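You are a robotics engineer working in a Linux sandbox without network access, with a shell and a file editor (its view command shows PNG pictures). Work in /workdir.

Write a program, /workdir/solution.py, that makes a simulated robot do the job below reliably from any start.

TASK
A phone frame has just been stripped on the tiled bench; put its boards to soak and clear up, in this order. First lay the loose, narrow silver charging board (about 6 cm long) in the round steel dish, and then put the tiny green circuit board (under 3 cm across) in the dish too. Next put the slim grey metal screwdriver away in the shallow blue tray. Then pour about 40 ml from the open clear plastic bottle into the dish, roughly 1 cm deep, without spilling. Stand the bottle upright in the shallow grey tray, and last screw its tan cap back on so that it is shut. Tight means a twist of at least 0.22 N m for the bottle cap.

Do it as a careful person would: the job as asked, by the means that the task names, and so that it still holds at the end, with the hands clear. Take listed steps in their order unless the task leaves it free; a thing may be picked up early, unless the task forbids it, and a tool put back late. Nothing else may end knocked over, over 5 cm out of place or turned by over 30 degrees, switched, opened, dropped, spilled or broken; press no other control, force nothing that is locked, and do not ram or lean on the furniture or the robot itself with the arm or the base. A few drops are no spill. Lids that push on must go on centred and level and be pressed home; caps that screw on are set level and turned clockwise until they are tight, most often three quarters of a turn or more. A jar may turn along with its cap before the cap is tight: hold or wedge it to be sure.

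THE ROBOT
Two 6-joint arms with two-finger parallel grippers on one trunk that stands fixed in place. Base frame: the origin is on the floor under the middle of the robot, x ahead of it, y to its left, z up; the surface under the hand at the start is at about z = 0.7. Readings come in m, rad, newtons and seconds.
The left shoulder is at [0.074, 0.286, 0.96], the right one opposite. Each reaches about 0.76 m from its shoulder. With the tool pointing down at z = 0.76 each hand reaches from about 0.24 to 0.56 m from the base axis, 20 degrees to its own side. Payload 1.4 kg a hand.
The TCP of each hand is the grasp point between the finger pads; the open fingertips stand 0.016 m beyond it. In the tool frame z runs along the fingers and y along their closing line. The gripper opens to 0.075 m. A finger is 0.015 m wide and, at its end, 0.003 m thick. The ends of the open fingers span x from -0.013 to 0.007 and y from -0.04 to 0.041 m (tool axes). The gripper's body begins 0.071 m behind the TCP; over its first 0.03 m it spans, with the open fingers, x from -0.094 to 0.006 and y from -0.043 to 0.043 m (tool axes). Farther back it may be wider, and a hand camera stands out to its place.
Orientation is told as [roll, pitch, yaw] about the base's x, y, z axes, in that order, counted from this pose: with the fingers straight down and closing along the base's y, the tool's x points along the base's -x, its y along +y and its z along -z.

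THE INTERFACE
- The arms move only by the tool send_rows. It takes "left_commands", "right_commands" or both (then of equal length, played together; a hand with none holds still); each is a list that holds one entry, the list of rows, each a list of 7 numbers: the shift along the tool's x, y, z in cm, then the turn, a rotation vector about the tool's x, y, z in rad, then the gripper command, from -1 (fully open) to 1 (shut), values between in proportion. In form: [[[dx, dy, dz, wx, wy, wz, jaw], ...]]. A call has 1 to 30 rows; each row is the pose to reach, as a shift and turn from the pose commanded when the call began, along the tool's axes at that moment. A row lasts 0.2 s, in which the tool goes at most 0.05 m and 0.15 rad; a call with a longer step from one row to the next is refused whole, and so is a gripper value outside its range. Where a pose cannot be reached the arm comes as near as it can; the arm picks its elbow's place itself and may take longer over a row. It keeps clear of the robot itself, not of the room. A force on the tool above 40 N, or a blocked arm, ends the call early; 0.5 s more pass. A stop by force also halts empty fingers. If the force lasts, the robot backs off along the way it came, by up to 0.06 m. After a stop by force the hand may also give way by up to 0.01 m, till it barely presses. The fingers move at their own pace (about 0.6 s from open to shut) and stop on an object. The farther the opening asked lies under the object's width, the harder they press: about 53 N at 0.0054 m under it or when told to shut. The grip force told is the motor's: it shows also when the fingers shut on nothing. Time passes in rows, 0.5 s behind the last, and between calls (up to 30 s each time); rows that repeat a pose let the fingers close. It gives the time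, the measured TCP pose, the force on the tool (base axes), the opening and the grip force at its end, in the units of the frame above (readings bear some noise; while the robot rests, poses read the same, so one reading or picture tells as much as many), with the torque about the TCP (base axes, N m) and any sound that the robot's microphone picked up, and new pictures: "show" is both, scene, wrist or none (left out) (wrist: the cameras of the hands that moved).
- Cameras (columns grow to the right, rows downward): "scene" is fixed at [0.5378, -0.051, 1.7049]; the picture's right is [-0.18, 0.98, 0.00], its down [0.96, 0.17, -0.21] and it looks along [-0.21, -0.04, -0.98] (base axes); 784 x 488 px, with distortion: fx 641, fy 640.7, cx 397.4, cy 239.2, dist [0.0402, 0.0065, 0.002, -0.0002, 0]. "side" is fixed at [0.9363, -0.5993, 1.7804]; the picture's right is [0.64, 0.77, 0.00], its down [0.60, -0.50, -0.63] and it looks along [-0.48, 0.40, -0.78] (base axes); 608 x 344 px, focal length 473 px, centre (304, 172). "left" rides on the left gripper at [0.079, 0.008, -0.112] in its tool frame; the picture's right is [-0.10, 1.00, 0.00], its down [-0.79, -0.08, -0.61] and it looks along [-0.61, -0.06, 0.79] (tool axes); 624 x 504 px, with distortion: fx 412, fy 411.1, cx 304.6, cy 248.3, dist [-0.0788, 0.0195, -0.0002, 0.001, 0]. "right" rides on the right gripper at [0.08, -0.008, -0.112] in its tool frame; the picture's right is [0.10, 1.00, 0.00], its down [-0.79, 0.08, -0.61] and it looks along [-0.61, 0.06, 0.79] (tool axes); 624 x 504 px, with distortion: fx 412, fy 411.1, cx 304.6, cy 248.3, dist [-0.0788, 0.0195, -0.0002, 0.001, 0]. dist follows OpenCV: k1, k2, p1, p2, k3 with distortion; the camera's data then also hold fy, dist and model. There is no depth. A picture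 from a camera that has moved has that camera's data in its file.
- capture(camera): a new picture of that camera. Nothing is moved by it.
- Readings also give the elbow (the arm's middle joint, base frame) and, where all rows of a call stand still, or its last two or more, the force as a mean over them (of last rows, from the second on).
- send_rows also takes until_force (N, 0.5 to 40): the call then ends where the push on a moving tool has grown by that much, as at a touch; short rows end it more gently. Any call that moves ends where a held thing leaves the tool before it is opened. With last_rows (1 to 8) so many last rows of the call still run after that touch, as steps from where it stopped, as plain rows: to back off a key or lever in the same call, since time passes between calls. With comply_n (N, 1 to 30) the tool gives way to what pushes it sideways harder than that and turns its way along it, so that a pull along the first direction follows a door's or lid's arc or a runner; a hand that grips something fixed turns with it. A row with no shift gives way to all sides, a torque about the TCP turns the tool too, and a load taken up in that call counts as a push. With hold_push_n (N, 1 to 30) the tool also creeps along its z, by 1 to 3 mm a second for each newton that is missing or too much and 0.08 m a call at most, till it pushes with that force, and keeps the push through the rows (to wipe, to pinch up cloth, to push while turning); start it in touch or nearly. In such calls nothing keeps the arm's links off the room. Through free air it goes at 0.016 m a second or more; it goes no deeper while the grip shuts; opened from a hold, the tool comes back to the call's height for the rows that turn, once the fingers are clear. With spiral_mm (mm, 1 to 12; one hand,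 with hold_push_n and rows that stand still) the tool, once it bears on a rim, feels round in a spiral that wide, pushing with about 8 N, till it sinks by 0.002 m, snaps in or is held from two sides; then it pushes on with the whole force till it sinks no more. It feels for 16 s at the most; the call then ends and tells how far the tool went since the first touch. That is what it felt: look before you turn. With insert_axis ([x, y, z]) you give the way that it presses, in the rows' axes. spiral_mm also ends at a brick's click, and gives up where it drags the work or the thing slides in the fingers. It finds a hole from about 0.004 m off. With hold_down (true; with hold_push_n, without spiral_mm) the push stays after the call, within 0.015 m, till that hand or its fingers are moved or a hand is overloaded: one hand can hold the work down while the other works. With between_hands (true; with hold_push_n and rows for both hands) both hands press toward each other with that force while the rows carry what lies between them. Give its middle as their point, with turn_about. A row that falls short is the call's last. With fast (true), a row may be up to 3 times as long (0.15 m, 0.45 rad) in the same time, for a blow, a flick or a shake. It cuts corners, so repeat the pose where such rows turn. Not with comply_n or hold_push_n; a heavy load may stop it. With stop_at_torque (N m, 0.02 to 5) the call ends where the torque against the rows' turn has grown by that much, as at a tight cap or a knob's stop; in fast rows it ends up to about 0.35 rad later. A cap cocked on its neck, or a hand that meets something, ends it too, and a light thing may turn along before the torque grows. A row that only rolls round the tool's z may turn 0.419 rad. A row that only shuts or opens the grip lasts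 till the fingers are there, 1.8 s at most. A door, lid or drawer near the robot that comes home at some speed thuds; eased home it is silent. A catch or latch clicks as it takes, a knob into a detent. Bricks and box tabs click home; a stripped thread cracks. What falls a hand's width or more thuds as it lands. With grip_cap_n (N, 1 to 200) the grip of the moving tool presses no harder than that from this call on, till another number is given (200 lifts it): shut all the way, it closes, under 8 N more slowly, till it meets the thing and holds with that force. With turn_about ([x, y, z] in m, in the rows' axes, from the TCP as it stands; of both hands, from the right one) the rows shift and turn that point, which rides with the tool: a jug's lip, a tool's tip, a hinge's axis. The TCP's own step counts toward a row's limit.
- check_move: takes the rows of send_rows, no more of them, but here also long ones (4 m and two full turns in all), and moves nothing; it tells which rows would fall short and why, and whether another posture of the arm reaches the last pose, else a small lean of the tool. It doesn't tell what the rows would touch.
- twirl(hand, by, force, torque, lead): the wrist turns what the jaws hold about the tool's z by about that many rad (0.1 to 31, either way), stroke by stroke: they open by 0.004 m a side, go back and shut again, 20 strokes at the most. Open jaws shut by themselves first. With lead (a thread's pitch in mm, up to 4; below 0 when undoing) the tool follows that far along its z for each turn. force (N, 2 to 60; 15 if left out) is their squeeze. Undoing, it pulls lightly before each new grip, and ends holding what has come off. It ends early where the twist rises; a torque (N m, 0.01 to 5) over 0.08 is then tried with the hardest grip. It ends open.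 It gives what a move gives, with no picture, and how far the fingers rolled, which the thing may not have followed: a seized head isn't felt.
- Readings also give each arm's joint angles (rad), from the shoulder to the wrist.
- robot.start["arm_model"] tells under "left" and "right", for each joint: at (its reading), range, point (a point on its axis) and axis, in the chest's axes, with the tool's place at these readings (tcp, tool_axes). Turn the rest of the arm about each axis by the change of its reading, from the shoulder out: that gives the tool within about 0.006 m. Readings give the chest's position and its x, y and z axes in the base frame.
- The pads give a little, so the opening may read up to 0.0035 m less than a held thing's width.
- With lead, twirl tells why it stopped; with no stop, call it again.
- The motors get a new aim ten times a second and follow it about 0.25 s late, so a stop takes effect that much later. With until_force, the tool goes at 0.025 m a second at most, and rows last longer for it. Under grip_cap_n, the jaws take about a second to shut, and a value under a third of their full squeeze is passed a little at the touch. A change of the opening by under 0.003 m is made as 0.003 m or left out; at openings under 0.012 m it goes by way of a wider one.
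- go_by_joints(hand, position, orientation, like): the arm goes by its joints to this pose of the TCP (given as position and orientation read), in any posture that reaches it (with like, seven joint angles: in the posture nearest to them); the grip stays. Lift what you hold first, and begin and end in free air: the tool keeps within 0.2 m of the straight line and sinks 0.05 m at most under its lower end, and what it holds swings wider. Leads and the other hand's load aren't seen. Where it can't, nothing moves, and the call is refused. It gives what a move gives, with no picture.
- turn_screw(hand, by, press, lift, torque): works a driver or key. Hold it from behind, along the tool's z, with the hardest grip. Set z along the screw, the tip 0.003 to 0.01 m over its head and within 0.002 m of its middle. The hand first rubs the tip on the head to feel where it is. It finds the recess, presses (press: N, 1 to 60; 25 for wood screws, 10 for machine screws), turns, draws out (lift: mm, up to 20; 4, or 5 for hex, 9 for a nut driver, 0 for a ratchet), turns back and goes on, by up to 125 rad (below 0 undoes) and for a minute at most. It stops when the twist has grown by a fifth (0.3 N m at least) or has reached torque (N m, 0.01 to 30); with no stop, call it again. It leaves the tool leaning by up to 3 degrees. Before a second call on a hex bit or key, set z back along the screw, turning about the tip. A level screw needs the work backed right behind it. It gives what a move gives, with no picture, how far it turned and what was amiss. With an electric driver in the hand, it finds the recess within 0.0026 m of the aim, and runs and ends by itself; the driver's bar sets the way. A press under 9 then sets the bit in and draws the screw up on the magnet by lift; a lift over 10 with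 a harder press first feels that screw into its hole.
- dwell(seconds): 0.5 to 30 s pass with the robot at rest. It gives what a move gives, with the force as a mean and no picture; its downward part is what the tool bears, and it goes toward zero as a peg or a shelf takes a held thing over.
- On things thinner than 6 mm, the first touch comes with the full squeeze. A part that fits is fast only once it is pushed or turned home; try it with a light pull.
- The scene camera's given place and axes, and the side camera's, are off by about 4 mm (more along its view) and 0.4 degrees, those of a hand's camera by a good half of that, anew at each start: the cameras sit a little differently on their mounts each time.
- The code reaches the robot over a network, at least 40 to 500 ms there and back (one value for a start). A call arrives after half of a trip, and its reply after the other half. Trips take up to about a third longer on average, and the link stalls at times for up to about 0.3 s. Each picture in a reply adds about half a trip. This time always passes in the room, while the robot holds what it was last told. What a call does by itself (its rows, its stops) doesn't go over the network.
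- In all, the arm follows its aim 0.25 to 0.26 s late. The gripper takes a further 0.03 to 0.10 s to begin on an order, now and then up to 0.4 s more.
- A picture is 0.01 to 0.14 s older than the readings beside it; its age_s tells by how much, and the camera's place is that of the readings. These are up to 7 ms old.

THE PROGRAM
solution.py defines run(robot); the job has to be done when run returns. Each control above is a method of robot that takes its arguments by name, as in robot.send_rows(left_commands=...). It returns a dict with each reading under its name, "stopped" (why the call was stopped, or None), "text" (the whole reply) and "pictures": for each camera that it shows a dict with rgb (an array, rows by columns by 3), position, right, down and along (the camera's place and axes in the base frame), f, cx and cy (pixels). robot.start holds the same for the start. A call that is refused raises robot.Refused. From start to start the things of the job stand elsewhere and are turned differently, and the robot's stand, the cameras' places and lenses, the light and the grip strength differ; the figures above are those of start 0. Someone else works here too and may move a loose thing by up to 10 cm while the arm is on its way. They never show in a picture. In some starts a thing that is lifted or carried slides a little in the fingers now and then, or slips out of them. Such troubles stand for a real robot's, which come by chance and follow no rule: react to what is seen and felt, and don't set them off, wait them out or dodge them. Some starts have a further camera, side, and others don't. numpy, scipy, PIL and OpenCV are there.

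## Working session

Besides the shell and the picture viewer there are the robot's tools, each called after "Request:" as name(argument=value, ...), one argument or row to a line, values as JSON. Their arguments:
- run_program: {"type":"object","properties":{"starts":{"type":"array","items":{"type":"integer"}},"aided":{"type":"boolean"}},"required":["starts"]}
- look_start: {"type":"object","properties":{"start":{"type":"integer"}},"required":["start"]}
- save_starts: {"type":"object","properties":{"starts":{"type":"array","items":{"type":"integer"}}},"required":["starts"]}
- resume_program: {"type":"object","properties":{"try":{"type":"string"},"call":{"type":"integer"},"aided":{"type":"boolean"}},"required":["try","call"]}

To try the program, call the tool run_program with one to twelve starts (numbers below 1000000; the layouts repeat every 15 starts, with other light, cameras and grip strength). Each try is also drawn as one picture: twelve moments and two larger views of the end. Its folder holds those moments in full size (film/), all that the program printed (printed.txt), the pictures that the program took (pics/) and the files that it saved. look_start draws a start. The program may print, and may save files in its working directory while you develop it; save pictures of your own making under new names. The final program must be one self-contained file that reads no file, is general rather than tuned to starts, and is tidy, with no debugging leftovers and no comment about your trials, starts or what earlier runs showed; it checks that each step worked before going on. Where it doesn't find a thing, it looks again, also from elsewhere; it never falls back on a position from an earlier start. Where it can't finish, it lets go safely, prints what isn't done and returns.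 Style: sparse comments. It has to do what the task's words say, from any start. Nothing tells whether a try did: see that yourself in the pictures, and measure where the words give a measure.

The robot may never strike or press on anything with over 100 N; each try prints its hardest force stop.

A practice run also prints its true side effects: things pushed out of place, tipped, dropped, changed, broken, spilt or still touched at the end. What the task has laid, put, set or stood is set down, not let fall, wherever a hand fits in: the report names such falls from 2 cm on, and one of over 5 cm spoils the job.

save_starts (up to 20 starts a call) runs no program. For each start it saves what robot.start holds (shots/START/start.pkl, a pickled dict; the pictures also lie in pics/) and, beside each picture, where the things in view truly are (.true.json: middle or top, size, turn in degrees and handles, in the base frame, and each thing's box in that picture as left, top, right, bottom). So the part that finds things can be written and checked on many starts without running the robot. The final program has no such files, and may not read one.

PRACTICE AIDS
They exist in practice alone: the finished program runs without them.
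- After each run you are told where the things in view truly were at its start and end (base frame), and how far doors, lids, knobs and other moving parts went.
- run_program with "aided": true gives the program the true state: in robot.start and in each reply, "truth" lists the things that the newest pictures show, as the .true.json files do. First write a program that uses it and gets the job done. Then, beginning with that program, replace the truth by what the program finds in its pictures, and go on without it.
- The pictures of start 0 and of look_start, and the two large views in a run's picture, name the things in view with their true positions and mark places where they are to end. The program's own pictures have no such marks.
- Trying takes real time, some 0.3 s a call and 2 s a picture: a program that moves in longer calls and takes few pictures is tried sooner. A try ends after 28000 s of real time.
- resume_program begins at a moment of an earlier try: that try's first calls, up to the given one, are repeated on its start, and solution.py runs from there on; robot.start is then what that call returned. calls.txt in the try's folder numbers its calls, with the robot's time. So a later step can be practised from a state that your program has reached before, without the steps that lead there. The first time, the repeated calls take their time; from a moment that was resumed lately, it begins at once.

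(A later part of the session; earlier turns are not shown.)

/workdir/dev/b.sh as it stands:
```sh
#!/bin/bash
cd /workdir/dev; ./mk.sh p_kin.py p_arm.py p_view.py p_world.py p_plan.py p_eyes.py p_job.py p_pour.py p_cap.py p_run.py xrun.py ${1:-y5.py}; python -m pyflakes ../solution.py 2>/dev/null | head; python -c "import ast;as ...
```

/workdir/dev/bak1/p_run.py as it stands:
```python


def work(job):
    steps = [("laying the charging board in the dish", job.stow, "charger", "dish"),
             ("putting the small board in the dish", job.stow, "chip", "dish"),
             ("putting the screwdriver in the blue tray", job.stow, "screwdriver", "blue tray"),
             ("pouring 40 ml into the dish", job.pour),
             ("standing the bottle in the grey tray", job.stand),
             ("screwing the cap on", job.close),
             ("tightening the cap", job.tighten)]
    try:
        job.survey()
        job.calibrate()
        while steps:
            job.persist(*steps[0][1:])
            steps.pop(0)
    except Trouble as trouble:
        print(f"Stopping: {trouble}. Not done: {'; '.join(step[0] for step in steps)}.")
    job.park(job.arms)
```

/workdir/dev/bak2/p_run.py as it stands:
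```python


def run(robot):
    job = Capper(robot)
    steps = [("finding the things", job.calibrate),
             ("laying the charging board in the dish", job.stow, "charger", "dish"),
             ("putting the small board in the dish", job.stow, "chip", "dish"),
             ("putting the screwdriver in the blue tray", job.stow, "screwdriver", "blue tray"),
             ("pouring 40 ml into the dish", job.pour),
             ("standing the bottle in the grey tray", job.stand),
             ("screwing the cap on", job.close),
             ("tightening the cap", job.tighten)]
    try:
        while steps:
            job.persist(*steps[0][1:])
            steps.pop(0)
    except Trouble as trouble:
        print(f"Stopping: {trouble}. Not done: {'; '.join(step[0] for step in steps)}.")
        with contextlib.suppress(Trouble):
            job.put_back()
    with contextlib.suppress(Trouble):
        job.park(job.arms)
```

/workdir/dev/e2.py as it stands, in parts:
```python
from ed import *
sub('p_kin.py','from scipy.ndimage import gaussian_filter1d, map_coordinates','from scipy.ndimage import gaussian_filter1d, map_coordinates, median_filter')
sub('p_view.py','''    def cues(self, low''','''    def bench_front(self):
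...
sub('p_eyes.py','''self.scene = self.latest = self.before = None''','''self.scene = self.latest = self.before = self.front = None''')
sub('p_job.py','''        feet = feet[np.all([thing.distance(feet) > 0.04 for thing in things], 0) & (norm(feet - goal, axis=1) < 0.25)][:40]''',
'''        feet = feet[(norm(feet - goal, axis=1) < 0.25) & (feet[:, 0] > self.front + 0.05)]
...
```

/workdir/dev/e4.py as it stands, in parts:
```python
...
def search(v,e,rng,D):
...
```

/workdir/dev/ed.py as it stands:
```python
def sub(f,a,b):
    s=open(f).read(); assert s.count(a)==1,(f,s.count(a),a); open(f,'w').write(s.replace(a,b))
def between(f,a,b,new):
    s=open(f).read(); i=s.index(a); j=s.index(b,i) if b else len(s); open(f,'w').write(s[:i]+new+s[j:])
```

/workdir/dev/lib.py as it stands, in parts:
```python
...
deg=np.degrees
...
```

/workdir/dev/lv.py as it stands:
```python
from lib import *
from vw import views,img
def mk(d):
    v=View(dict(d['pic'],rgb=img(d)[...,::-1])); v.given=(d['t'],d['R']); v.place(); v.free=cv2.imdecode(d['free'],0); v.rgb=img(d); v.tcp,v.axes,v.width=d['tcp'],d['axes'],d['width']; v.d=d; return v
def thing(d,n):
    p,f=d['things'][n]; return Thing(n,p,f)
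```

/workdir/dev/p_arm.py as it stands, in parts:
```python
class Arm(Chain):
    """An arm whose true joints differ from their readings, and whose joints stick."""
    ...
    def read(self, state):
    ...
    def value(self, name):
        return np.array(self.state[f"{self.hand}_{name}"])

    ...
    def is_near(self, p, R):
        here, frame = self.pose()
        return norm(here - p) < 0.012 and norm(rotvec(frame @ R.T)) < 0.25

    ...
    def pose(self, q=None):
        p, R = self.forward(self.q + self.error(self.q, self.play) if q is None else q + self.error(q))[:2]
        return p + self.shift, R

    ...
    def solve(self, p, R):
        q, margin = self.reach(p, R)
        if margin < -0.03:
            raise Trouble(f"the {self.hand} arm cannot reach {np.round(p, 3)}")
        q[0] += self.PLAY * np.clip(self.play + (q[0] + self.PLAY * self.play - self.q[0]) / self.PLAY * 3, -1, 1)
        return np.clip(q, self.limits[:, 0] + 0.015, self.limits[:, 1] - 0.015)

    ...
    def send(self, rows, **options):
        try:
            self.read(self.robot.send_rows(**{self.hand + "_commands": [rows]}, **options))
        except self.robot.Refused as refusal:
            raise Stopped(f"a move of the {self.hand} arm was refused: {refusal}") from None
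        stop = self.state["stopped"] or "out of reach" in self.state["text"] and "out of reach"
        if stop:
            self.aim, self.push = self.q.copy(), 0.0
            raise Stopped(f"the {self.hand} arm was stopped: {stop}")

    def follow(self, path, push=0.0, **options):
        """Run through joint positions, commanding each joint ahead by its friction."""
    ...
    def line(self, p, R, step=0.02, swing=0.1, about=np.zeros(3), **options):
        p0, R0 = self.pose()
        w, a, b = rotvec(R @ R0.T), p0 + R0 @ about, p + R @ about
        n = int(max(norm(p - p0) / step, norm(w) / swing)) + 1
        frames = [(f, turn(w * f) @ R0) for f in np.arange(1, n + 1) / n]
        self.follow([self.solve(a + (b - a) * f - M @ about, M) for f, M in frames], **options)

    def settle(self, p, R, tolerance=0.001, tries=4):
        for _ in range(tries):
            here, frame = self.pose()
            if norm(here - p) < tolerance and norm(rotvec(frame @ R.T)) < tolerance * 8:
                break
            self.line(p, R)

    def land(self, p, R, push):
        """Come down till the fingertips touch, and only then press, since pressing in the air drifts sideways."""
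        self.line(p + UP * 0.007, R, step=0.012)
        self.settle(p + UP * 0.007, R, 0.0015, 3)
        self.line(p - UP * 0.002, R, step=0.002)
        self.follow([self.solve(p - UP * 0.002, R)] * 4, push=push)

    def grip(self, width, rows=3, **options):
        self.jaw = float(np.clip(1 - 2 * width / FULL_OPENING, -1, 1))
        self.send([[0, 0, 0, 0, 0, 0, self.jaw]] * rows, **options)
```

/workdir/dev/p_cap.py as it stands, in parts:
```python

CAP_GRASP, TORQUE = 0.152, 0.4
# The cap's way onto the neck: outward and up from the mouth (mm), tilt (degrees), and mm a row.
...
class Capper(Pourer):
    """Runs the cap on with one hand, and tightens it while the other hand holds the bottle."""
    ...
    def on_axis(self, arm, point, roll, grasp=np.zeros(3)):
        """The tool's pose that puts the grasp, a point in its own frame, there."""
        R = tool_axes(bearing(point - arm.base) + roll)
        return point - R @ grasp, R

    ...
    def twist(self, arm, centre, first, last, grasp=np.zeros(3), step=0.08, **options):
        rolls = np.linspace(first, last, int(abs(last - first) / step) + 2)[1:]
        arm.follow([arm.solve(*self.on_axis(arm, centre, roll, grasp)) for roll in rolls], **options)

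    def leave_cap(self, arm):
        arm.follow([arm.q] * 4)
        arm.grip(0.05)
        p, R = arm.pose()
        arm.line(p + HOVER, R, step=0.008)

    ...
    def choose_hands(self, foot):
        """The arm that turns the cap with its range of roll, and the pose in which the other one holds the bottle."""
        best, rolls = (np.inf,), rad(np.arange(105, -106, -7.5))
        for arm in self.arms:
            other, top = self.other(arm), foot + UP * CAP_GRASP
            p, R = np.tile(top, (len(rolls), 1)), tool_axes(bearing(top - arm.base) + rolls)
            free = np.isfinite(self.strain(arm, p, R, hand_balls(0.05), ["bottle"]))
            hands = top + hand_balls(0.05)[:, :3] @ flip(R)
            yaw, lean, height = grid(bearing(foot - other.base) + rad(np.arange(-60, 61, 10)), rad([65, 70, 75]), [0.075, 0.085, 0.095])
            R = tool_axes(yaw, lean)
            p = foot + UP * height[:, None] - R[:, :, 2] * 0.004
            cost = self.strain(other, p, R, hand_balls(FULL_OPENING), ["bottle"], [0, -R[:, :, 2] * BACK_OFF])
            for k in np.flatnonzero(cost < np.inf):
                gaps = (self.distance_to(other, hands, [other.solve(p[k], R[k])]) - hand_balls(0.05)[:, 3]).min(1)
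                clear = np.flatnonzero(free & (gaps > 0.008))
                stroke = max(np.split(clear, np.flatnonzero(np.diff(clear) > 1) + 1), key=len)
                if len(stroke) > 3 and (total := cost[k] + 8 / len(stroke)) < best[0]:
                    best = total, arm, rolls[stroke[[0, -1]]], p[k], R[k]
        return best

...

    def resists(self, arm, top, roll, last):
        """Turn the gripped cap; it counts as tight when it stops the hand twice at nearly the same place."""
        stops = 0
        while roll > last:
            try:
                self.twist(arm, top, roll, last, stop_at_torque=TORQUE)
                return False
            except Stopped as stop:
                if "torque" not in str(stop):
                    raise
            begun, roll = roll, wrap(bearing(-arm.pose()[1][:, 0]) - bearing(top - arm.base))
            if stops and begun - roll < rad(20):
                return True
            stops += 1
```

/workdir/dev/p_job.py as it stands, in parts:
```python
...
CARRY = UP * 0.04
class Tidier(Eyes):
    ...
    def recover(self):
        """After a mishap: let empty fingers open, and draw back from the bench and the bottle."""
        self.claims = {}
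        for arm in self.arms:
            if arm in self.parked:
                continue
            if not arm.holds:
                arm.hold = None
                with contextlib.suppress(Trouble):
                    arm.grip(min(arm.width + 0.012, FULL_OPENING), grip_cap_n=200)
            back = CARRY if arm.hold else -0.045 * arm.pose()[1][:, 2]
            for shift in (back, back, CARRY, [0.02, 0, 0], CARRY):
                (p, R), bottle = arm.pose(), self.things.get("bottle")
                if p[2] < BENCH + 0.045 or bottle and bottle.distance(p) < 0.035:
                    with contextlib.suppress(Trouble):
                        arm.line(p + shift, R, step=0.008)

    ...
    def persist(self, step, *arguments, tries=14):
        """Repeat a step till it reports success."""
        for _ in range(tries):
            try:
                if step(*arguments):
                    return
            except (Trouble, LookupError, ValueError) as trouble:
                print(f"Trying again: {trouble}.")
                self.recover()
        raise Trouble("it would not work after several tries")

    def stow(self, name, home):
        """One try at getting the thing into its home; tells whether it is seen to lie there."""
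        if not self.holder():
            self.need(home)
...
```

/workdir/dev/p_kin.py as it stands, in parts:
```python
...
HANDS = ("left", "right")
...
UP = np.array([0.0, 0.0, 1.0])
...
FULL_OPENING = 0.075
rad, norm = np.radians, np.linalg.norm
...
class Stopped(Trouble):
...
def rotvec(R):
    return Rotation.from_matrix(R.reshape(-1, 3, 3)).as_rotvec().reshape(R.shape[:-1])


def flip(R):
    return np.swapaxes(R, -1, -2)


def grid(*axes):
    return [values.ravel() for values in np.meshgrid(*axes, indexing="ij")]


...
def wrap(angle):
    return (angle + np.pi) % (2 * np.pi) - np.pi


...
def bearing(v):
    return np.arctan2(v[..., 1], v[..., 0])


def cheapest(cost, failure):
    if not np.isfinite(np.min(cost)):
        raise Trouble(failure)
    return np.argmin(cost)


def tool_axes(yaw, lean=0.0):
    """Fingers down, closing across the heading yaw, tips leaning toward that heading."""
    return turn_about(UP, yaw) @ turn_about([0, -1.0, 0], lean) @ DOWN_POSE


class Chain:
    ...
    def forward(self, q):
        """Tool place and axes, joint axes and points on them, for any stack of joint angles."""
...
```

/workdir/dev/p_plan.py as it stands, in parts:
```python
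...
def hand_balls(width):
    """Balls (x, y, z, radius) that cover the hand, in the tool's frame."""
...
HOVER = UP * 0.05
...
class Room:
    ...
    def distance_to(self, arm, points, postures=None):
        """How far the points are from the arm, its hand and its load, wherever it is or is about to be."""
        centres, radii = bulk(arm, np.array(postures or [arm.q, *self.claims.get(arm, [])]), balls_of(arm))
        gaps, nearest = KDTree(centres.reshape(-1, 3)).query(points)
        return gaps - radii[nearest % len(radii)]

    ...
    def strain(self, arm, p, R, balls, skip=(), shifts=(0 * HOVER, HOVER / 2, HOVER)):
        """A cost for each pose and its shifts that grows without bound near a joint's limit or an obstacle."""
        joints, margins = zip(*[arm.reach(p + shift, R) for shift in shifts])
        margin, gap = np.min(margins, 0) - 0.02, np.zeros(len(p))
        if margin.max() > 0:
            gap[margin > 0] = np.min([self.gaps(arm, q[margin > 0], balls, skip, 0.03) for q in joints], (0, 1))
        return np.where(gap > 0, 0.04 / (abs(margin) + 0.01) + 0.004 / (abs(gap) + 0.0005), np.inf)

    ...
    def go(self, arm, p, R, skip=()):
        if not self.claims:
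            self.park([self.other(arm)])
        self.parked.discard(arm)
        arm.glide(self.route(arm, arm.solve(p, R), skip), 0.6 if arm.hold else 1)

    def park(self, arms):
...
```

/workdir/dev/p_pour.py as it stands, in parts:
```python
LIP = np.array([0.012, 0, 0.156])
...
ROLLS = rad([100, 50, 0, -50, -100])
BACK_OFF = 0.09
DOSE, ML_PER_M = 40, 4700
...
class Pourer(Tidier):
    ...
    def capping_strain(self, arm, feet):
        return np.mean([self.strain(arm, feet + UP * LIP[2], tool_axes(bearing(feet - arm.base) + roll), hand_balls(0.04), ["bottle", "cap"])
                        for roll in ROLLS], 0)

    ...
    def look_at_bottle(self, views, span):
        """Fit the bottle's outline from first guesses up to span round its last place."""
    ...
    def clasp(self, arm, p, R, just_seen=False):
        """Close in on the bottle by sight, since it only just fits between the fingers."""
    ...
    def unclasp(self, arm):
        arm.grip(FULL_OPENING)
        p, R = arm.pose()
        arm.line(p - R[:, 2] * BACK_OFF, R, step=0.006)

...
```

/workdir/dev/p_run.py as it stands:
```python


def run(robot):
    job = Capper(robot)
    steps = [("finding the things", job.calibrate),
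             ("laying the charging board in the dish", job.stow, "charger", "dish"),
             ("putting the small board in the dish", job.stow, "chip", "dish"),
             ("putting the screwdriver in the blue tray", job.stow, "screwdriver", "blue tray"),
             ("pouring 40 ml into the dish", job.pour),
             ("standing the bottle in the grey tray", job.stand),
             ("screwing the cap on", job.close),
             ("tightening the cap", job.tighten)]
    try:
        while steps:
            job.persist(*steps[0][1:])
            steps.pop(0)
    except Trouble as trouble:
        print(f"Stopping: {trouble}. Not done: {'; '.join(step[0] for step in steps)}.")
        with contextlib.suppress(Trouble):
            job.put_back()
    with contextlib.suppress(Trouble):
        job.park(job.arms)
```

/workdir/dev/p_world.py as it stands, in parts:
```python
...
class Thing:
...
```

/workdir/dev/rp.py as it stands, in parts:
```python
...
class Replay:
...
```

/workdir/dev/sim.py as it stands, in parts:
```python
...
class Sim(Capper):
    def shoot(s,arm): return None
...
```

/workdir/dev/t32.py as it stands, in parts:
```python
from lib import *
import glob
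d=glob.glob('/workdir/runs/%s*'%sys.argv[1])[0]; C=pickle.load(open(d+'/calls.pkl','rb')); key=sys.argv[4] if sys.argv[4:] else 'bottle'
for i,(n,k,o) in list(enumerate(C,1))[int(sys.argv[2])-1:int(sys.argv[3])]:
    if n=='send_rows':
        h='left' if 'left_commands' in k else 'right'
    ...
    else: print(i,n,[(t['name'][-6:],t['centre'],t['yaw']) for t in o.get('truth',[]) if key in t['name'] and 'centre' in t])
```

```bash
cd /workdir/dev; cp p_*.py bak2/ 2>/dev/null; python - <<'E'
from ed import *
sub('p_arm.py' if 'def settle' in open('p_arm.py').read() else 'p_kin.py', '''        for _ in range(tries):
            here, frame = self.pose()
            if norm(here - p) < tolerance and norm(rotvec(frame @ R.T)) < tolerance * 8:
                break
            self.line(p, R)
''','''        for _ in range(tries):
            here, frame = self.pose()
            if norm(here - p) < tolerance and norm(rotvec(frame @ R.T)) < tolerance * 8:
                break
            self.line(p, R)
            if not self.hold:
                self.check_free(p, R)

    def check_free(self, p, R):
        if not self.is_near(p, R):
            raise Stopped(f"the {self.hand} arm is blocked")
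''')
sub('p_arm.py','''        except self.robot.Refused as refusal:
''','''        except self.robot.Refused as refusal:
            self.aim, self.push = self.q.copy(), 0.0
''')
between('p_job.py','        self.claims = {}\n        for arm in self.arms:\n            if arm in self.parked:','            back = CARRY if arm.hold','''        self.claims, busy = {}, [arm for arm in self.arms if arm not in self.parked]
        for arm in busy:
            if not arm.holds:
                arm.hold = None
                with contextlib.suppress(Trouble):
                    arm.grip(min(arm.width + 0.012, FULL_OPENING), grip_cap_n=200)
        for arm in busy:
''')
E
grep -n "aim" p_*.py | grep -v "aim_rough\|aims" | head -30; Q=1 python t32.py 057_start247 94 101; ls ../runs | tail -5
```

```text
p_arm.py:19:        self.aim = self.q.copy()
p_arm.py:100:            self.aim, self.push = self.q.copy(), 0.0
p_arm.py:104:            self.aim, self.push = self.q.copy(), 0.0
p_arm.py:113:            lead = np.clip(self.aim - self.q - self.spring(self.q, self.push), -band, band)
p_arm.py:118:                aim = np.clip(q + lead + self.spring(q, force), self.limits[:, 0] + 0.005, self.limits[:, 1] - 0.005)
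p_arm.py:124:            self.aim = aim if touch or self.hold else self.q + np.where(slid, lead, np.clip(aim - self.q, -band, band))
p_cap.py:44:        yaw, aim = bearing(mouth - arm.base), mouth + self.random.normal(size=3) * [1, 1, 0] * min(self.misses, 3) * 0.0006
p_cap.py:47:            arm.line(aim + (heading(yaw) * out + UP * up) / 1000 - R @ grasp, R, step / 1000, 0.035, grasp)
94 l 16 [0.2272, 0.2878, 0.7672] yaw 80 F [-0.6, 0.6, 1.9] M -0.05 w 0.028 0.0 [-0.36  0.25  2.65  0.36  1.37  1.02] 
95 capture [('bottle', [0.534, -0.159, 0.778], -119.0), ('le cap', [0.29, 0.04, 0.711], -90.0)]
96 l 5 [0.2279, 0.2851, 0.725] yaw 80 F [-1.8, -0.8, 2.0] M -0.03 w 0.028 0.1 [-0.35  0.48  2.65  0.14  1.36  1.03] 
97 l 6 [0.2302, 0.2883, 0.7192] yaw 81 F [-1.2, 0.7, 10.8] M -0.02 w 0.028 0.1 [-0.37  0.52  2.64  0.1   1.35  1.02] 
98 l 5 [0.2296, 0.2883, 0.7185] yaw 80 F [-0.5, 6.2, 23.0] M -0.04 w 0.028 0.3 [-0.36  0.52  2.65  0.1   1.36  1.02] 
99 l 5 [0.2263, 0.2869, 0.72] yaw 80 F [0.7, -0.6, 0.4] M 0.03 w 0.0078 6.4 [-0.36  0.52  2.64  0.12  1.36  1.02] at 40 N (the readings are from after the stop); th
100 l 3 [0.2282, 0.2878, 0.7193] yaw 80 F [-0.1, -0.6, 0.4] M 0.02 w 0.0196 0.0 [-0.36  0.52  2.64  0.11  1.36  1.02] 
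101 l 7 [0.2303, 0.2981, 0.7625] yaw 81 F [0.6, -2.0, -2.8] M 0.07 w 0.0196 0.0 [-0.41  0.3   2.62  0.35  1.37  0.98] 
056_start259
057_start247
057_start257
057_start262
057_start266
```

```bash
cd /workdir/dev; cat t32.py; cat rp.py; grep -n "FINGER\|def finger" -A3 p_view.py | head -40
```

```text
from lib import *
import glob
d=glob.glob('/workdir/runs/%s*'%sys.argv[1])[0]; C=pickle.load(open(d+'/calls.pkl','rb')); key=sys.argv[4] if sys.argv[4:] else 'bottle'
for i,(n,k,o) in list(enumerate(C,1))[int(sys.argv[2])-1:int(sys.argv[3])]:
    if n=='send_rows':
        h='left' if 'left_commands' in k else 'right'
        print(i,h[0],len(k[h+'_commands'][0]),o[h+'_position'],'yaw %.0f'%deg(o[h+'_orientation'][2]),'F',o[h+'_contact_force'],'M',o[h+'_moment'][2],'w',o[h+'_grip_width'],o[h+'_grasp_force'],np.round(o[h+'_joint angles'],2)[[0,1,3,4,5,6]] if os.environ.get('Q') else '',(o['stopped'] or '')[-90:-40])
    else: print(i,n,[(t['name'][-6:],t['centre'],t['yaw']) for t in o.get('truth',[]) if key in t['name'] and 'centre' in t])
from lv import *
import glob
class End(Exception): pass
class Replay:
    class Refused(Exception): pass
    def __init__(s,run):
        s.dir=d=glob.glob(f'/workdir/runs/{run}*')[0]; s.C=pickle.load(open(d+'/calls.pkl','rb')); s.V={v['n']:v for v in pickle.load(open(d+'/views.pkl','rb'))}
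        s.start=pickle.load(open(d+'/start.pkl','rb')) if os.path.exists(d+'/start.pkl') else load(int(d.split('start')[1])); s.n=0; s.stop=10**9
    def __getattr__(s,name):
        def f(**k):
            if s.n>=min(len(s.C),s.stop): raise End()
            n,kk,o=s.C[s.n]; s.n+=1
            assert n==name,(s.n,n,name)
            if n=='capture': v=s.V[s.n]; o=dict(o,pictures={kk['camera']:dict(v['pic'],rgb=img(v)[...,::-1].copy())})
            return o
        return f
    def view(s,J,n):
        d=s.V[n]; pic=dict(d['pic'],rgb=img(d)[...,::-1].copy())
        if d['tag']=='scene':
            v=View(pic); v.noise[:]=J.scene.noise if J.scene else 0; v.place()
        else:
            a=J.arms[d['tag']=='right']; a.q=None; a.play=0.; a.read(s.start)
            for nm,k,o in s.C[:n]:
                if nm=='send_rows' and a.hand+'_commands' in k: a.read(o)
            v=HandView(pic,a)
        v.rgb=img(d); v.d=d; return v
246:FINGER_EDGE = np.array([[-32.5, -0.5, -25], [-5.9, -0.5, 12.5], [6.5, -0.5, 12.5], [6.5, 2, 12.5], [6.5, 6.6, -13.6], [6.5, 19.9, -45]]) / 1000
247:FINGER_BULK = np.vstack([FINGER_EDGE, [[-0.056, 0, -0.058], [0.0065, 0.024, -0.058]]])
248-
249-
250:def finger(points, side, width):
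251-    return (points + [0, width / 2, 0]) * [1, side, 1]
252-
253-
--
263:            self.cover(self.free, self.tcp + finger(FINGER_BULK, side, self.width) @ self.axes.T, 6)
264-        self.free[int(0.73 * len(self.free)):] = 0
265-
266-    def place(self):
```

```bash
cd /workdir/dev; cat > t80.py <<'E'
from rp import *
import re
for d in sorted(glob.glob('/workdir/runs/05[2567]*')):
    r=Replay(os.path.basename(d)); A={h:Arm(r,h) for h in HANDS}
    m=re.search(r'calib \[(.*?)\] \[(.*?)\]',open(d+'/notes.txt').read())
    out=[]
    for i,(n,k,o) in enumerate(r.C):
        if n=='send_rows' and k.get('grip_cap_n') in (25,200):
            h='left' if 'left_commands' in k else 'right'
            if len(k[h+'_commands'][0])==5:
                a=A[h]; a.read(r.C[i-1][2]); p,_,Ax,P=a.forward(a.q); J=np.cross(Ax,p-P)[:,2]; kz=1/(J**2/a.STIFFNESS).sum()/1000
                out.append('w%.0f k%.1f %2.0f>%2.0f>%2.0f dz%.1f%s'%(o[h+'_grip_width']*1e3,kz,*[r.C[j][2][h+'_contact_force'][2] for j in (i-2,i-1,i)],(r.C[i-1][2][h+'_position'][2]-r.C[i-2][2][h+'_position'][2])*1e3,'!' if o['stopped'] else ''))
    print(d[-7:],' | '.join(out))
E
python t80.py
```

```text
tart242 w15 k0.4  4> 9> 8 dz-0.5 | w22 k1.1  3> 5> 6 dz-0.8 | w7 k0.9  3> 5> 4 dz-0.4 | w31 k0.4  4> 9> 7 dz-0.4
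tart248 w15 k1.1  4> 8> 8 dz-0.3 | w20 k1.1  5> 9> 9 dz-0.4 | w22 k1.2  6> 9>10 dz-0.4 | w7 k0.6  4> 7> 7 dz-1.0 | w32 k0.3  4> 6> 6 dz-0.4
tart250 w15 k0.7  6>11> 9 dz-0.3 | w19 k1.2  4>11>12 dz-0.1 | w22 k1.3  6>13>13 dz-0.1 | w7 k0.5  2> 6> 6 dz-0.6 | w32 k0.3  4> 8> 7 dz-1.4
tart251 w15 k0.3  5> 9> 8 dz-0.4 | w22 k0.3  2> 7> 5 dz-0.9 | w7 k0.3  3> 6> 5 dz-0.7 | w32 k0.3  2> 6> 6 dz-0.6
tart240 w15 k0.3  3> 6> 7 dz-0.7 | w22 k0.7  1> 6> 6 dz-0.9 | w22 k0.5  2> 5> 6 dz-0.6 | w7 k0.5  2> 3> 4 dz-0.4 | w32 k0.4  3> 7> 7 dz-1.1
tart241 w15 k0.8  4> 7> 9 dz-0.3 | w22 k0.8  3>10> 9 dz-0.5 | w7 k0.5  4> 7> 6 dz-0.7 | w32 k0.5  3> 7> 7 dz-0.5
tart243 w15 k0.4  3> 7> 6 dz-0.5 | w22 k0.9  5>10>10 dz-0.4 | w7 k1.5  5>14>14 dz-0.3 | w32 k0.4  3> 7> 6 dz-0.1
tart245 w15 k0.4  2> 7> 7 dz-0.8 | w22 k0.3  3> 5> 6 dz-0.8 | w19 k0.3  3> 7> 7 dz-0.5 | w22 k0.8  6>12>12 dz-0.6 | w7 k0.7  2> 6> 7 dz-0.5 | w31 k0.4  2> 8> 6 dz-0.5
tart246 w15 k0.6  3> 9> 9 dz-0.4 | w19 k0.7  4> 8> 8 dz-0.5 | w22 k0.8  5> 8> 8 dz-0.3 | w7 k0.8  5> 9> 8 dz-0.4 | w32 k0.3  3> 6> 8 dz-1.7
tart278 w15 k1.2  6>12>12 dz-0.6 | w22 k1.1  4> 9>10 dz-0.2 | w7 k0.6  4> 6> 8 dz-0.5 | w32 k0.3  4> 7> 7 dz-0.6
tart247 w15 k1.1  5>12>11 dz-0.3 | w19 k0.6  3> 7> 7 dz-0.3 | w22 k0.9  5>11>11 dz-0.3 | w7 k1.0 14>22>21 dz-0.4
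tart249 w15 k0.6  2> 7> 7 dz-0.3 | w22 k0.9  4> 8> 8 dz-0.4 | w7 k0.5  3> 7> 6 dz-0.5 | w32 k0.4  2> 2> 3 dz0.0
tart252 w15 k0.2  4> 8> 8 dz-1.1 | w22 k0.3  4> 8> 8 dz-0.5 | w7 k0.9  5> 6> 5 dz-0.5 | w32 k0.5  2> 5> 6 dz-0.4
tart253 w15 k0.3  3> 6> 6 dz-0.9 | w22 k0.3  3> 7> 6 dz-0.5 | w7 k0.6  2> 3> 3 dz0.2 | w32 k0.4  2> 7> 6 dz-0.5
tart254 w15 k0.6  3> 8> 7 dz-0.5 | w18 k0.4  2> 5> 5 dz-2.1 | w22 k0.4  2> 6> 6 dz-0.5 | w19 k0.4  4> 6> 6 dz-0.5 | w18 k0.4  2> 6> 5 dz-0.5 | w22 k0.5  4> 6> 6 dz-0.1 | w7 k1.0  5>10> 9 dz-0.3 | w32 k0.4  3> 6> 6 dz-0.6
tart259 w15 k0.6  3> 8> 7 dz-0.2 | w22 k0.8  5> 9> 8 dz-0.2 | w8 k0.6  2> 7> 7 dz-0.2 | w32 k0.3  1> 1> 2 dz0.0
tart247 w15 k1.1  3>10> 8 dz-0.2 | w19 k0.6  5>10>10 dz-0.8 | w22 k0.7  4> 8> 8 dz-0.1 | w8 k1.0 11>23> 0 dz-0.7! | w7 k0.8  9>18>18 dz-0.9 | w32 k0.4  4> 8> 7 dz-0.5
tart257 w15 k0.4  3> 8> 8 dz-0.9 | w20 k1.1  8>12>12 dz-1.1 | w22 k1.0  3> 9>11 dz-1.3 | w7 k0.9  4> 8> 9 dz-0.8 | w32 k0.4  4> 7> 7 dz-0.4
tart262 w15 k1.1  6>11>10 dz-0.3 | w20 k0.6  6> 8> 8 dz-0.4 | w22 k0.7  2> 6> 5 dz-0.6 | w7 k0.8  9>16>15 dz-0.5 | w32 k0.4  2> 7> 8 dz-0.9
tart266 w15 k0.3  4> 8> 7 dz-0.5 | w22 k0.3  3> 5> 6 dz-1.0 | w22 k0.3  2> 5> 5 dz-0.6 | w7 k0.3  3> 5> 5 dz-0.3 | w32 k0.3  2> 6> 6 dz-0.4
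```

```bash
cd /workdir/dev; python - <<'E'
from ed import *
sub('p_arm.py','''        self.follow([self.solve(p - UP * 0.002, R)] * 4, push=push)
''','''        if self.value("contact_force")[2] < 8:
            self.follow([self.solve(p - UP * 0.002, R)] * 4, push=push)
''')
sub('p_cap.py','CAP_GRASP, TORQUE = 0.152, 0.4','CAP_OPENING, TORQUE = 0.045, 0.4')
sub('p_pour.py','BACK_OFF = 0.09','BACK_OFF, CAP_GRASP = 0.09, 0.159')
sub('p_pour.py','''self.strain(arm, feet + UP * LIP[2], tool_axes(''','''self.strain(arm, feet + UP * CAP_GRASP, tool_axes(''')
sub('p_cap.py','''        arm.follow([arm.q] * 4)
        arm.grip(0.05)''','''        arm.follow([arm.q] * 4)
        arm.grip(CAP_OPENING)''')
between('p_cap.py','        best, rolls = (np.inf,), rad(np.arange(105','    def resists','''        best, rolls, balls = (np.inf,), rad(np.arange(105, -106, -7.5)), hand_balls(CAP_OPENING)
        for arm in self.arms:
            other, top = self.other(arm), foot + UP * CAP_GRASP
            yaws = bearing(top - arm.base) + rolls
            free = np.isfinite(self.strain(arm, np.tile(top, (len(yaws), 1)), tool_axes(yaws), balls, ["bottle"]))
            hands = top + balls[:, :3] @ flip(tool_axes(yaws))
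            yaw, lean, height = grid(bearing(foot - other.base) + rad(np.arange(-60, 61, 10)), rad([70, 75, 80]), [0.085, 0.095, 0.102])
            R = tool_axes(yaw, lean)
            p = foot + UP * height[:, None] - R[:, :, 2] * 0.01
            cost = self.strain(other, p, R, hand_balls(FULL_OPENING), ["bottle"], [0, -R[:, :, 2] * BACK_OFF])
            for k in np.flatnonzero(cost < np.inf):
                gaps = (self.distance_to(other, hands, [other.solve(p[k], R[k])]) - balls[:, 3]).min(1)
                clear = np.flatnonzero(free & (gaps > 0.01) & (abs(wrap(yaws - yaw[k])) < rad(56)))
                stroke = max(np.split(clear, np.flatnonzero(np.diff(clear) > 1) + 1), key=len)
                if len(stroke) > 3 and (total := cost[k] + 8 / len(stroke) + 0.01 / gaps[stroke].mean()) < best[0]:
                    best = total, arm, rolls[stroke[[0, -1]]], p[k], R[k]
        return best

    def tighten(self):
        """One hand holds the bottle while the other turns the cap till it resists."""
        self.park(self.arms)
        self.things["bottle"].capped = True
        cost, *plan = self.choose_hands(self.things["bottle"].foot)
        cheapest(cost, "the hands cannot get at bottle and cap together")
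        arm, (first, last), p, R = plan
        other, grasp, arm.jaw = self.other(arm), p - self.things["bottle"].foot, 1 - 2 * CAP_OPENING / FULL_OPENING
        self.go(arm, *self.on_axis(arm, self.things["bottle"].foot + UP * CAP_GRASP + HOVER, first))
        top = self.look_at_bottle([self.shoot(arm)], 0.03) + UP * CAP_GRASP
        arm.line(*self.on_axis(arm, top + HOVER / 2, first), step=0.008)
        arm.settle(*self.on_axis(arm, top + HOVER / 2, first))
        arm.line(*self.on_axis(arm, top, first), step=0.005)
        self.claims = {arm: []}
        self.clasp(other, self.things["bottle"].foot + grasp, R, just_seen=True)
        tight = False
        for _ in range(int(rad(500) / (first - last))):
            arm.settle(*self.on_axis(arm, top, first))
            arm.grip(0, rows=4, grip_cap_n=200)
            if not 0.027 < arm.width < 0.035:
                break
            if tight := self.resists(arm, top, first, last):
                break
            arm.grip(CAP_OPENING)
            self.twist(arm, top, last, first)
            arm.check_free(*self.on_axis(arm, top, first))
        arm.grip(CAP_OPENING)
        self.unclasp(other)
        self.leave_cap(arm)
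        self.claims = {}
        self.look_at_bottle([self.shoot(arm)], 0.01)
        return tight

''')
E
cat > t81.py <<'E'
from rp import *
import re
for d in sorted(glob.glob('/workdir/runs/05[2567]*')):
    r=Replay(os.path.basename(d)); J=Capper(r)
    m=re.search(r'calib \[(.*?)\] \[(.*?)\]',open(d+'/notes.txt').read())
    for a,g in zip(J.arms,m.groups()): a.offset[:]=rad(np.array(g.split(),float))
    I=[i for i,(n,k,o) in enumerate(r.C) if 'stop_at_torque' in k]
    if not I: continue
    v=r.V[max(n for n in r.V if n<I[0])]
    J.things={k:Thing(k,*t) for k,t in v['things'].items()}; J.front=J.front+0.03
    c,*b=J.choose_hands(J.things['bottle'].foot)
    if not b: print(d[-7:],'NONE'); continue
    arm,(f,l),p,R=b; top=J.things['bottle'].foot+UP*CAP_GRASP; o=J.other(arm)
    yaws=bearing(top-arm.base)+np.linspace(f,l,8); B=hand_balls(CAP_OPENING)
    g=(J.distance_to(o,top+B[:,:3]@flip(tool_axes(yaws)),[o.solve(p,R)])-B[:,3]).min(1)
    print(d[-7:],arm.hand,'%.2f'%c,deg([f,l]).round(),'dy',deg(wrap(yaws[[0,-1]]-bearing(R[:,2]))).round(),'lean %.0f z %.3f'%(deg(np.arccos(-R[2,2])),p[2]),np.int32(g*1e3))
E
head -c 900 lv.py; cat lib.py | head -20; ./b.sh; OMP_NUM_THREADS=1 timeout 500 python t81.py
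```

```text
from lib import *
from vw import views,img
def mk(d):
    v=View(dict(d['pic'],rgb=img(d)[...,::-1])); v.given=(d['t'],d['R']); v.place(); v.free=cv2.imdecode(d['free'],0); v.rgb=img(d); v.tcp,v.axes,v.width=d['tcp'],d['axes'],d['width']; v.d=d; return v
def thing(d,n):
    p,f=d['things'][n]; return Thing(n,p,f)
import sys,os,pickle,time
_src=''.join(open('/workdir/dev/'+f).read() for f in os.environ.get('PARTS','p_kin.py p_arm.py p_view.py p_world.py p_plan.py p_eyes.py p_job.py p_pour.py p_cap.py').split() if os.path.exists('/workdir/dev/'+f))
exec(compile(_src,'all','exec'))
deg=np.degrees
np.set_printoptions(precision=4, suppress=True, linewidth=170)
from ds import data,RUNS
from mont import mont
from lay import layout
KEY={'blue tray':'blue','grey tray':'grey','screwdriver':'driver'}
def truths(tr):
    out={}
    for n in SHAPES:
        k=KEY.get(n,n)
        if k in tr: out[n]=tr[k]+[0,0,np.pi/2*(n=='charger')]
    return out
class Fake:
    def __init__(s,st): s.start=st
def load(s): return pickle.load(open(f'/workdir/shots/{s}/start.pkl','rb'))
def handview(a,o):
    a.q,a.play,a.state=o['q'],o['play'],o['state']
tart242 right 1.38 [  -7. -105.] dy [ 51. -46.] lean 75 z 0.800 [16 18 22 22 24 24 21 18]
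tart248 right 1.91 [ -53. -105.] dy [55.  3.] lean 75 z 0.800 [15 15 16 18 21 22 22 22]
tart250 right 1.91 [ -53. -105.] dy [55.  2.] lean 75 z 0.800 [16 16 16 18 21 22 22 22]
tart251 right 1.24 [ 22. -82.] dy [ 50. -55.] lean 75 z 0.800 [16 19 22 22 24 24 20 19]
tart240 right 1.25 [   0. -105.] dy [ 55. -50.] lean 75 z 0.800 [16 17 21 22 24 25 20 18]
tart241 right 1.35 [ -15. -105.] dy [ 51. -39.] lean 75 z 0.800 [16 17 22 22 23 24 23 19]
tart243 right 1.59 [ -30. -105.] dy [ 55. -20.] lean 75 z 0.800 [16 16 18 22 22 22 24 24]
tart245 right 1.37 [ -15. -105.] dy [ 56. -34.] lean 75 z 0.800 [16 16 19 21 22 24 24 20]
tart246 right 1.30 [  -7. -105.] dy [ 51. -47.] lean 75 z 0.800 [16 18 22 22 24 24 21 18]
tart278 right 1.91 [ -53. -105.] dy [54.  2.] lean 75 z 0.800 [16 16 17 19 21 22 22 22]
tart249 right 1.29 [  -7. -105.] dy [ 54. -44.] lean 75 z 0.800 [16 17 21 22 23 24 22 19]
tart252 right 2.12 [ -60. -105.] dy [55. 10.] lean 75 z 0.800 [15 15 16 17 19 22 22 21]
tart253 right 1.22 [ 15. -90.] dy [ 54. -51.] lean 75 z 0.800 [16 17 22 22 24 25 20 19]
tart254 right 1.47 [ -22. -105.] dy [ 55. -27.] lean 75 z 0.790 [18 19 21 24 26 31 27 24]
tart259 right 1.57 [ -22. -105.] dy [ 50. -33.] lean 75 z 0.800 [16 17 21 22 22 24 24 21]
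tart247 right 2.60 [ -75. -105.] dy [50. 20.] lean 75 z 0.800 [15 16 16 17 18 20 21 22]
tart257 right 1.42 [ -15. -105.] dy [ 54. -36.] lean 75 z 0.800 [15 16 20 21 22 24 23 20]
tart262 right 2.68 [ -75. -105.] dy [51. 21.] lean 75 z 0.800 [15 16 16 17 18 19 21 22]
tart266 right 1.24 [ 22. -82.] dy [ 50. -55.] lean 75 z 0.800 [16 19 22 22 24 24 20 19]
```

```bash
cd /workdir/dev; grep -n "tighten\|choose_hands" sim.py | head; ALL=1 OMP_NUM_THREADS=1 timeout 500 python sim.py "range(15)" | cut -c1-200 | tail -20
```

```text
82:            elif w==0: w={'clasp':.069,'tighten':.031}.get(who.f_code.co_name,0)
0 4s right watch d 0.30 slope 35 {} {}
1 4s right watch d 0.34 slope 30 {} {}
2 4s right watch d 0.38 slope 30 {} {}
3 4s right watch d 0.34 slope 30 {} {}
4 4s right watch d 0.34 slope 30 {} {}
5 3s right watch d 0.38 slope 30 {} {}
6 3s right watch d 0.38 slope 30 {} {}
7 4s left watch d 0.38 slope 30 {} {}
8 5s right watch d 0.38 slope 30 {'drag charger': 1} {}
9 4s right watch d 0.38 slope 30 {} {}
10 3s right watch d 0.34 slope 30 {} {}
11 6s right watch d 0.34 slope 30 {'drag chip': 1} {}
12 5s right watch d 0.34 slope 30 {'drag chip': 1} {}
13 4s right watch d 0.34 slope 30 {} {}
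14 3s right watch d 0.34 slope 30 {} {}
```

Request:
run_program(
  starts=[247,267,263,272],
  aided=true,
)

```text
start 247: the program ran to its end; ended at 659 s after 276 calls; force stops 0; side effects: none; picture: runs/058_start247/film.png
truly, at the start (base frame, m): charging board middle [0.254, 0.147, 0.702], turned 23.0 degrees; dish top [0.436, -0.008, 0.704], turned 161.0 degrees; small circuit board middle [0.376, 0.206, 0.701], turned -143.0 degrees; steel alcohol dish middle [0.436, -0.008, 0.716], turned 161.0 degrees; grey precision screwdriver middle [0.227, 0.285, 0.704], turned -103.0 degrees; board tray top [0.47, 0.24, 0.702], turned -90.0 degrees; alcohol bottle middle [0.534, -0.159, 0.778], turned -119.0 degrees; scrap tray top [0.256, -0.158, 0.702], turned 76.0 degrees; bottle cap middle [0.29, 0.04, 0.711], turned -90.0 degrees; grey scrap tray middle [0.256, -0.158, 0.712], turned 76.0 degrees; blue board tray middle [0.47, 0.24, 0.712], turned -90.0 degrees; foil tape strip middle [0.534, 0.038, 0.702], turned -90.0 degrees; foil tape tail middle [0.554, 0.038, 0.702], turned to -0.2 degrees (shut 0.0, open 100.0); stripped phone frame middle [0.55, 0.0, 0.703], turned -90.0 degrees; foil tape tail middle [0.57, 0.038, 0.702], turned to 0.2 degrees (shut 0.0, open 100.0); empty red can middle [0.516, 0.454, 0.768], turned -132.0 degrees
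truly, at the end (base frame, m): charging board middle [0.437, -0.004, 0.706], turned -40.0 degrees; dish top [0.436, -0.008, 0.704], turned 161.0 degrees; small circuit board middle [0.436, -0.008, 0.708], turned -129.0 degrees; steel alcohol dish middle [0.436, -0.008, 0.716], turned 161.0 degrees; grey precision screwdriver middle [0.468, 0.242, 0.706], turned -100.0 degrees; board tray top [0.469, 0.24, 0.702], turned -90.0 degrees; alcohol bottle middle [0.245, -0.164, 0.78], turned 166.0 degrees; scrap tray top [0.257, -0.158, 0.702], turned 76.0 degrees; bottle cap middle [0.245, -0.164, 0.85], turned 31.0 degrees; empty red can middle [0.516, 0.454, 0.768], turned -132.0 degrees; grey scrap tray middle [0.257, -0.158, 0.712], turned 76.0 degrees; sponge middle [0.38, -0.708, 0.716]; blue board tray middle [0.469, 0.24, 0.712], turned -90.0 degrees; narrow charger lead tip middle [0.543, -0.443, 0.703], turned 179.0 degrees; yellow power strip middle [0.554, -0.576, 0.726], turned -104.0 degrees
truly, parts that move: foil tape tail turns from 0 (shut) to 100 (open) degrees: -0.2 at the start, -0.2 to -0.2 on the way, -0.2 at the end; foil tape tail turns from 0 (shut) to 100 (open) degrees: 0.2 at the start, 0.2 to 0.2 on the way, 0.2 at the end; far board catch slides from 0 (shut) to 1 (open) mm: -0 at the start, -0 to -0 on the way, -0 at the end; pliers handle turns from 0 (shut) to 38 (open) degrees: 0 at the start, 0 to 0 on the way, 0 at the end; foil tape tail turns from 0 (shut) to 100 (open) degrees: -0.2 at the start, -0.2 to -0.2 on the way, -0.2 at the end; near board catch slides from 0 (shut) to 1 (open) mm: -0 at the start, -0 to -0 on the way, -0 at the end
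Trying again: the left arm was stopped: stopped in row 4 (left hand): the held thing left the tool; the commanded pose is now the measured one.

start 267: the program ran to its end; ended at 682 s after 284 calls; force stops 0; side effects: none; picture: runs/058_start267/film.png
truly, at the start (base frame, m): charging board middle [0.257, 0.194, 0.702], turned -132.0 degrees; dish top [0.395, 0.003, 0.704], turned 136.0 degrees; small circuit board middle [0.213, 0.139, 0.701], turned -82.0 degrees; steel alcohol dish middle [0.395, 0.003, 0.716], turned 136.0 degrees; grey precision screwdriver middle [0.339, 0.331, 0.704], turned -127.0 degrees; board tray top [0.47, 0.19, 0.702], turned -90.0 degrees; alcohol bottle middle [0.495, -0.281, 0.778], turned -156.0 degrees; scrap tray top [0.305, -0.16, 0.702], turned -10.0 degrees; grey scrap tray middle [0.305, -0.16, 0.712], turned -10.0 degrees; bottle cap middle [0.29, -0.01, 0.711], turned -90.0 degrees; blue board tray middle [0.47, 0.19, 0.712], turned -90.0 degrees; foil tape strip middle [0.534, -0.012, 0.702], turned -90.0 degrees; stripped phone frame middle [0.55, -0.05, 0.703], turned -90.0 degrees; foil tape tail middle [0.554, -0.012, 0.702], turned to -0.2 degrees (shut 0.0, open 100.0); foil tape tail middle [0.57, -0.012, 0.702], turned to 0.2 degrees (shut 0.0, open 100.0); empty red can middle [0.516, 0.404, 0.768], turned -132.0 degrees
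truly, at the end (base frame, m): charging board middle [0.392, 0.008, 0.706], turned -128.0 degrees; dish top [0.391, 0.01, 0.704], turned 139.0 degrees; small circuit board middle [0.387, 0.001, 0.707], turned -98.0 degrees; steel alcohol dish middle [0.391, 0.01, 0.716], turned 139.0 degrees; grey precision screwdriver middle [0.466, 0.189, 0.706], turned -110.0 degrees; board tray top [0.47, 0.19, 0.702], turned -90.0 degrees; alcohol bottle middle [0.302, -0.145, 0.78], turned -98.0 degrees; scrap tray top [0.305, -0.16, 0.702], turned -10.0 degrees; bottle cap middle [0.302, -0.145, 0.85], turned 112.0 degrees; grey scrap tray middle [0.305, -0.16, 0.712], turned -10.0 degrees; narrow charger lead tip middle [0.543, -0.493, 0.703], turned 179.0 degrees; blue board tray middle [0.47, 0.19, 0.712], turned -90.0 degrees; sponge middle [0.38, -0.758, 0.716]
truly, parts that move: foil tape tail turns from 0 (shut) to 100 (open) degrees: -0.2 at the start, -0.2 to -0.2 on the way, -0.2 at the end; foil tape tail turns from 0 (shut) to 100 (open) degrees: 0.2 at the start, 0.2 to 0.2 on the way, 0.2 at the end; curved tweezers arm turns from 0 (shut) to 4 (open) degrees: -0 at the start, -0 to -0 on the way, -0 at the end; near board catch slides from 0 (shut) to 1 (open) mm: -0 at the start, -0 to -0 on the way, -0 at the end; pliers handle turns from 0 (shut) to 38 (open) degrees: 0 at the start, 0 to 0 on the way, 0 at the end; far board catch slides from 0 (shut) to 1 (open) mm: -0 at the start, -0 to -0 on the way, -0 at the end; foil tape tail turns from 0 (shut) to 100 (open) degrees: -0.2 at the start, -0.2 to -0.2 on the way, -0.2 at the end
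Trying again: the dish is not under the bottle.

start 263: the program ran to its end; ended at 693 s after 273 calls; force stops 0; side effects: none; picture: runs/058_start263/film.png
truly, at the start (base frame, m): charging board middle [0.252, 0.194, 0.702], turned 3.0 degrees; dish top [0.49, 0.074, 0.704], turned 12.0 degrees; small circuit board middle [0.325, 0.334, 0.701], turned 169.0 degrees; steel alcohol dish middle [0.49, 0.074, 0.716], turned 12.0 degrees; grey precision screwdriver middle [0.388, 0.196, 0.704], turned 140.0 degrees; board tray top [0.52, 0.24, 0.702], turned -90.0 degrees; alcohol bottle middle [0.604, -0.235, 0.778], turned 60.0 degrees; scrap tray top [0.352, -0.109, 0.702], turned -23.0 degrees; grey scrap tray middle [0.352, -0.109, 0.712], turned -23.0 degrees; bottle cap middle [0.34, 0.04, 0.711], turned -90.0 degrees; blue board tray middle [0.52, 0.24, 0.712], turned -90.0 degrees; stripped phone frame middle [0.6, 0.0, 0.703], turned -90.0 degrees; foil tape strip middle [0.584, 0.038, 0.702], turned -90.0 degrees; foil tape tail middle [0.604, 0.038, 0.702], turned to -0.2 degrees (shut 0.0, open 100.0); foil tape tail middle [0.62, 0.038, 0.702], turned to 0.2 degrees (shut 0.0, open 100.0)
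truly, at the end (base frame, m): charging board middle [0.486, 0.072, 0.706], turned -20.0 degrees; dish top [0.488, 0.074, 0.704], turned 12.0 degrees; small circuit board middle [0.489, 0.079, 0.708], turned 88.0 degrees; steel alcohol dish middle [0.488, 0.074, 0.716], turned 12.0 degrees; grey precision screwdriver middle [0.522, 0.24, 0.706], turned 110.0 degrees; board tray top [0.52, 0.24, 0.702], turned -90.0 degrees; alcohol bottle middle [0.338, -0.114, 0.78], turned 119.0 degrees; scrap tray top [0.352, -0.109, 0.702], turned -23.0 degrees; bottle cap middle [0.338, -0.114, 0.85], turned 7.0 degrees; empty red can middle [0.566, 0.454, 0.768], turned -132.0 degrees; grey scrap tray middle [0.352, -0.109, 0.712], turned -23.0 degrees; sponge middle [0.43, -0.708, 0.716]; blue board tray middle [0.52, 0.24, 0.712], turned -90.0 degrees
truly, parts that move: foil tape tail turns from 0 (shut) to 100 (open) degrees: -0.2 at the start, -0.2 to -0.2 on the way, -0.2 at the end; foil tape tail turns from 0 (shut) to 100 (open) degrees: 0.2 at the start, 0.2 to 0.2 on the way, 0.2 at the end; near board catch slides from 0 (shut) to 1 (open) mm: -0 at the start, -0 to -0 on the way, -0 at the end; far board catch slides from 0 (shut) to 1 (open) mm: -0 at the start, -0 to -0 on the way, -0 at the end; foil tape tail turns from 0 (shut) to 100 (open) degrees: -0.2 at the start, -0.2 to -0.2 on the way, -0.2 at the end

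start 272: the program ran to its end; ended at 627 s after 254 calls; force stops 0; side effects: none; picture: runs/058_start272/film.png
truly, at the start (base frame, m): charging board middle [0.277, 0.058, 0.702], turned -78.0 degrees; dish top [0.441, -0.006, 0.704], turned 129.0 degrees; small circuit board middle [0.31, 0.193, 0.701], turned 140.0 degrees; steel alcohol dish middle [0.441, -0.006, 0.716], turned 129.0 degrees; grey precision screwdriver middle [0.35, 0.237, 0.704], turned -20.0 degrees; board tray top [0.52, 0.19, 0.702], turned -90.0 degrees; alcohol bottle middle [0.586, -0.181, 0.778], turned 163.0 degrees; scrap tray top [0.407, -0.229, 0.702], turned -73.0 degrees; grey scrap tray middle [0.407, -0.229, 0.712], turned -73.0 degrees; bottle cap middle [0.34, -0.01, 0.711], turned -90.0 degrees; blue board tray middle [0.52, 0.19, 0.712], turned -90.0 degrees; foil tape strip middle [0.584, -0.012, 0.702], turned -90.0 degrees; foil tape tail middle [0.604, -0.012, 0.702], turned to -0.2 degrees (shut 0.0, open 100.0); stripped phone frame middle [0.6, -0.05, 0.703], turned -90.0 degrees; empty red can middle [0.566, 0.404, 0.768], turned -132.0 degrees; foil tape tail middle [0.62, -0.012, 0.702], turned to 0.2 degrees (shut 0.0, open 100.0)
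truly, at the end (base frame, m): charging board middle [0.436, -0.004, 0.706], turned -131.0 degrees; dish top [0.443, -0.004, 0.704], turned 128.0 degrees; small circuit board middle [0.437, -0.002, 0.708], turned 79.0 degrees; steel alcohol dish middle [0.443, -0.004, 0.716], turned 128.0 degrees; grey precision screwdriver middle [0.516, 0.192, 0.706], turned -70.0 degrees; board tray top [0.52, 0.19, 0.702], turned -90.0 degrees; alcohol bottle middle [0.394, -0.231, 0.78], turned -143.0 degrees; scrap tray top [0.407, -0.229, 0.702], turned -73.0 degrees; bottle cap middle [0.394, -0.231, 0.85], turned -3.0 degrees; grey scrap tray middle [0.407, -0.229, 0.712], turned -73.0 degrees; empty red can middle [0.566, 0.404, 0.768], turned -132.0 degrees
truly, parts that move: foil tape tail turns from 0 (shut) to 100 (open) degrees: -0.2 at the start, -0.2 to -0.2 on the way, -0.2 at the end; foil tape tail turns from 0 (shut) to 100 (open) degrees: 0.2 at the start, 0.2 to 0.2 on the way, 0.2 at the end; foil tape tail turns from 0 (shut) to 100 (open) degrees: -0.2 at the start, -0.2 to -0.2 on the way, -0.2 at the end; far board catch slides from 0 (shut) to 1 (open) mm: -0 at the start, -0 to -0 on the way, -0 at the end; near board catch slides from 0 (shut) to 1 (open) mm: -0 at the start, -0 to -0 on the way, -0 at the end
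```

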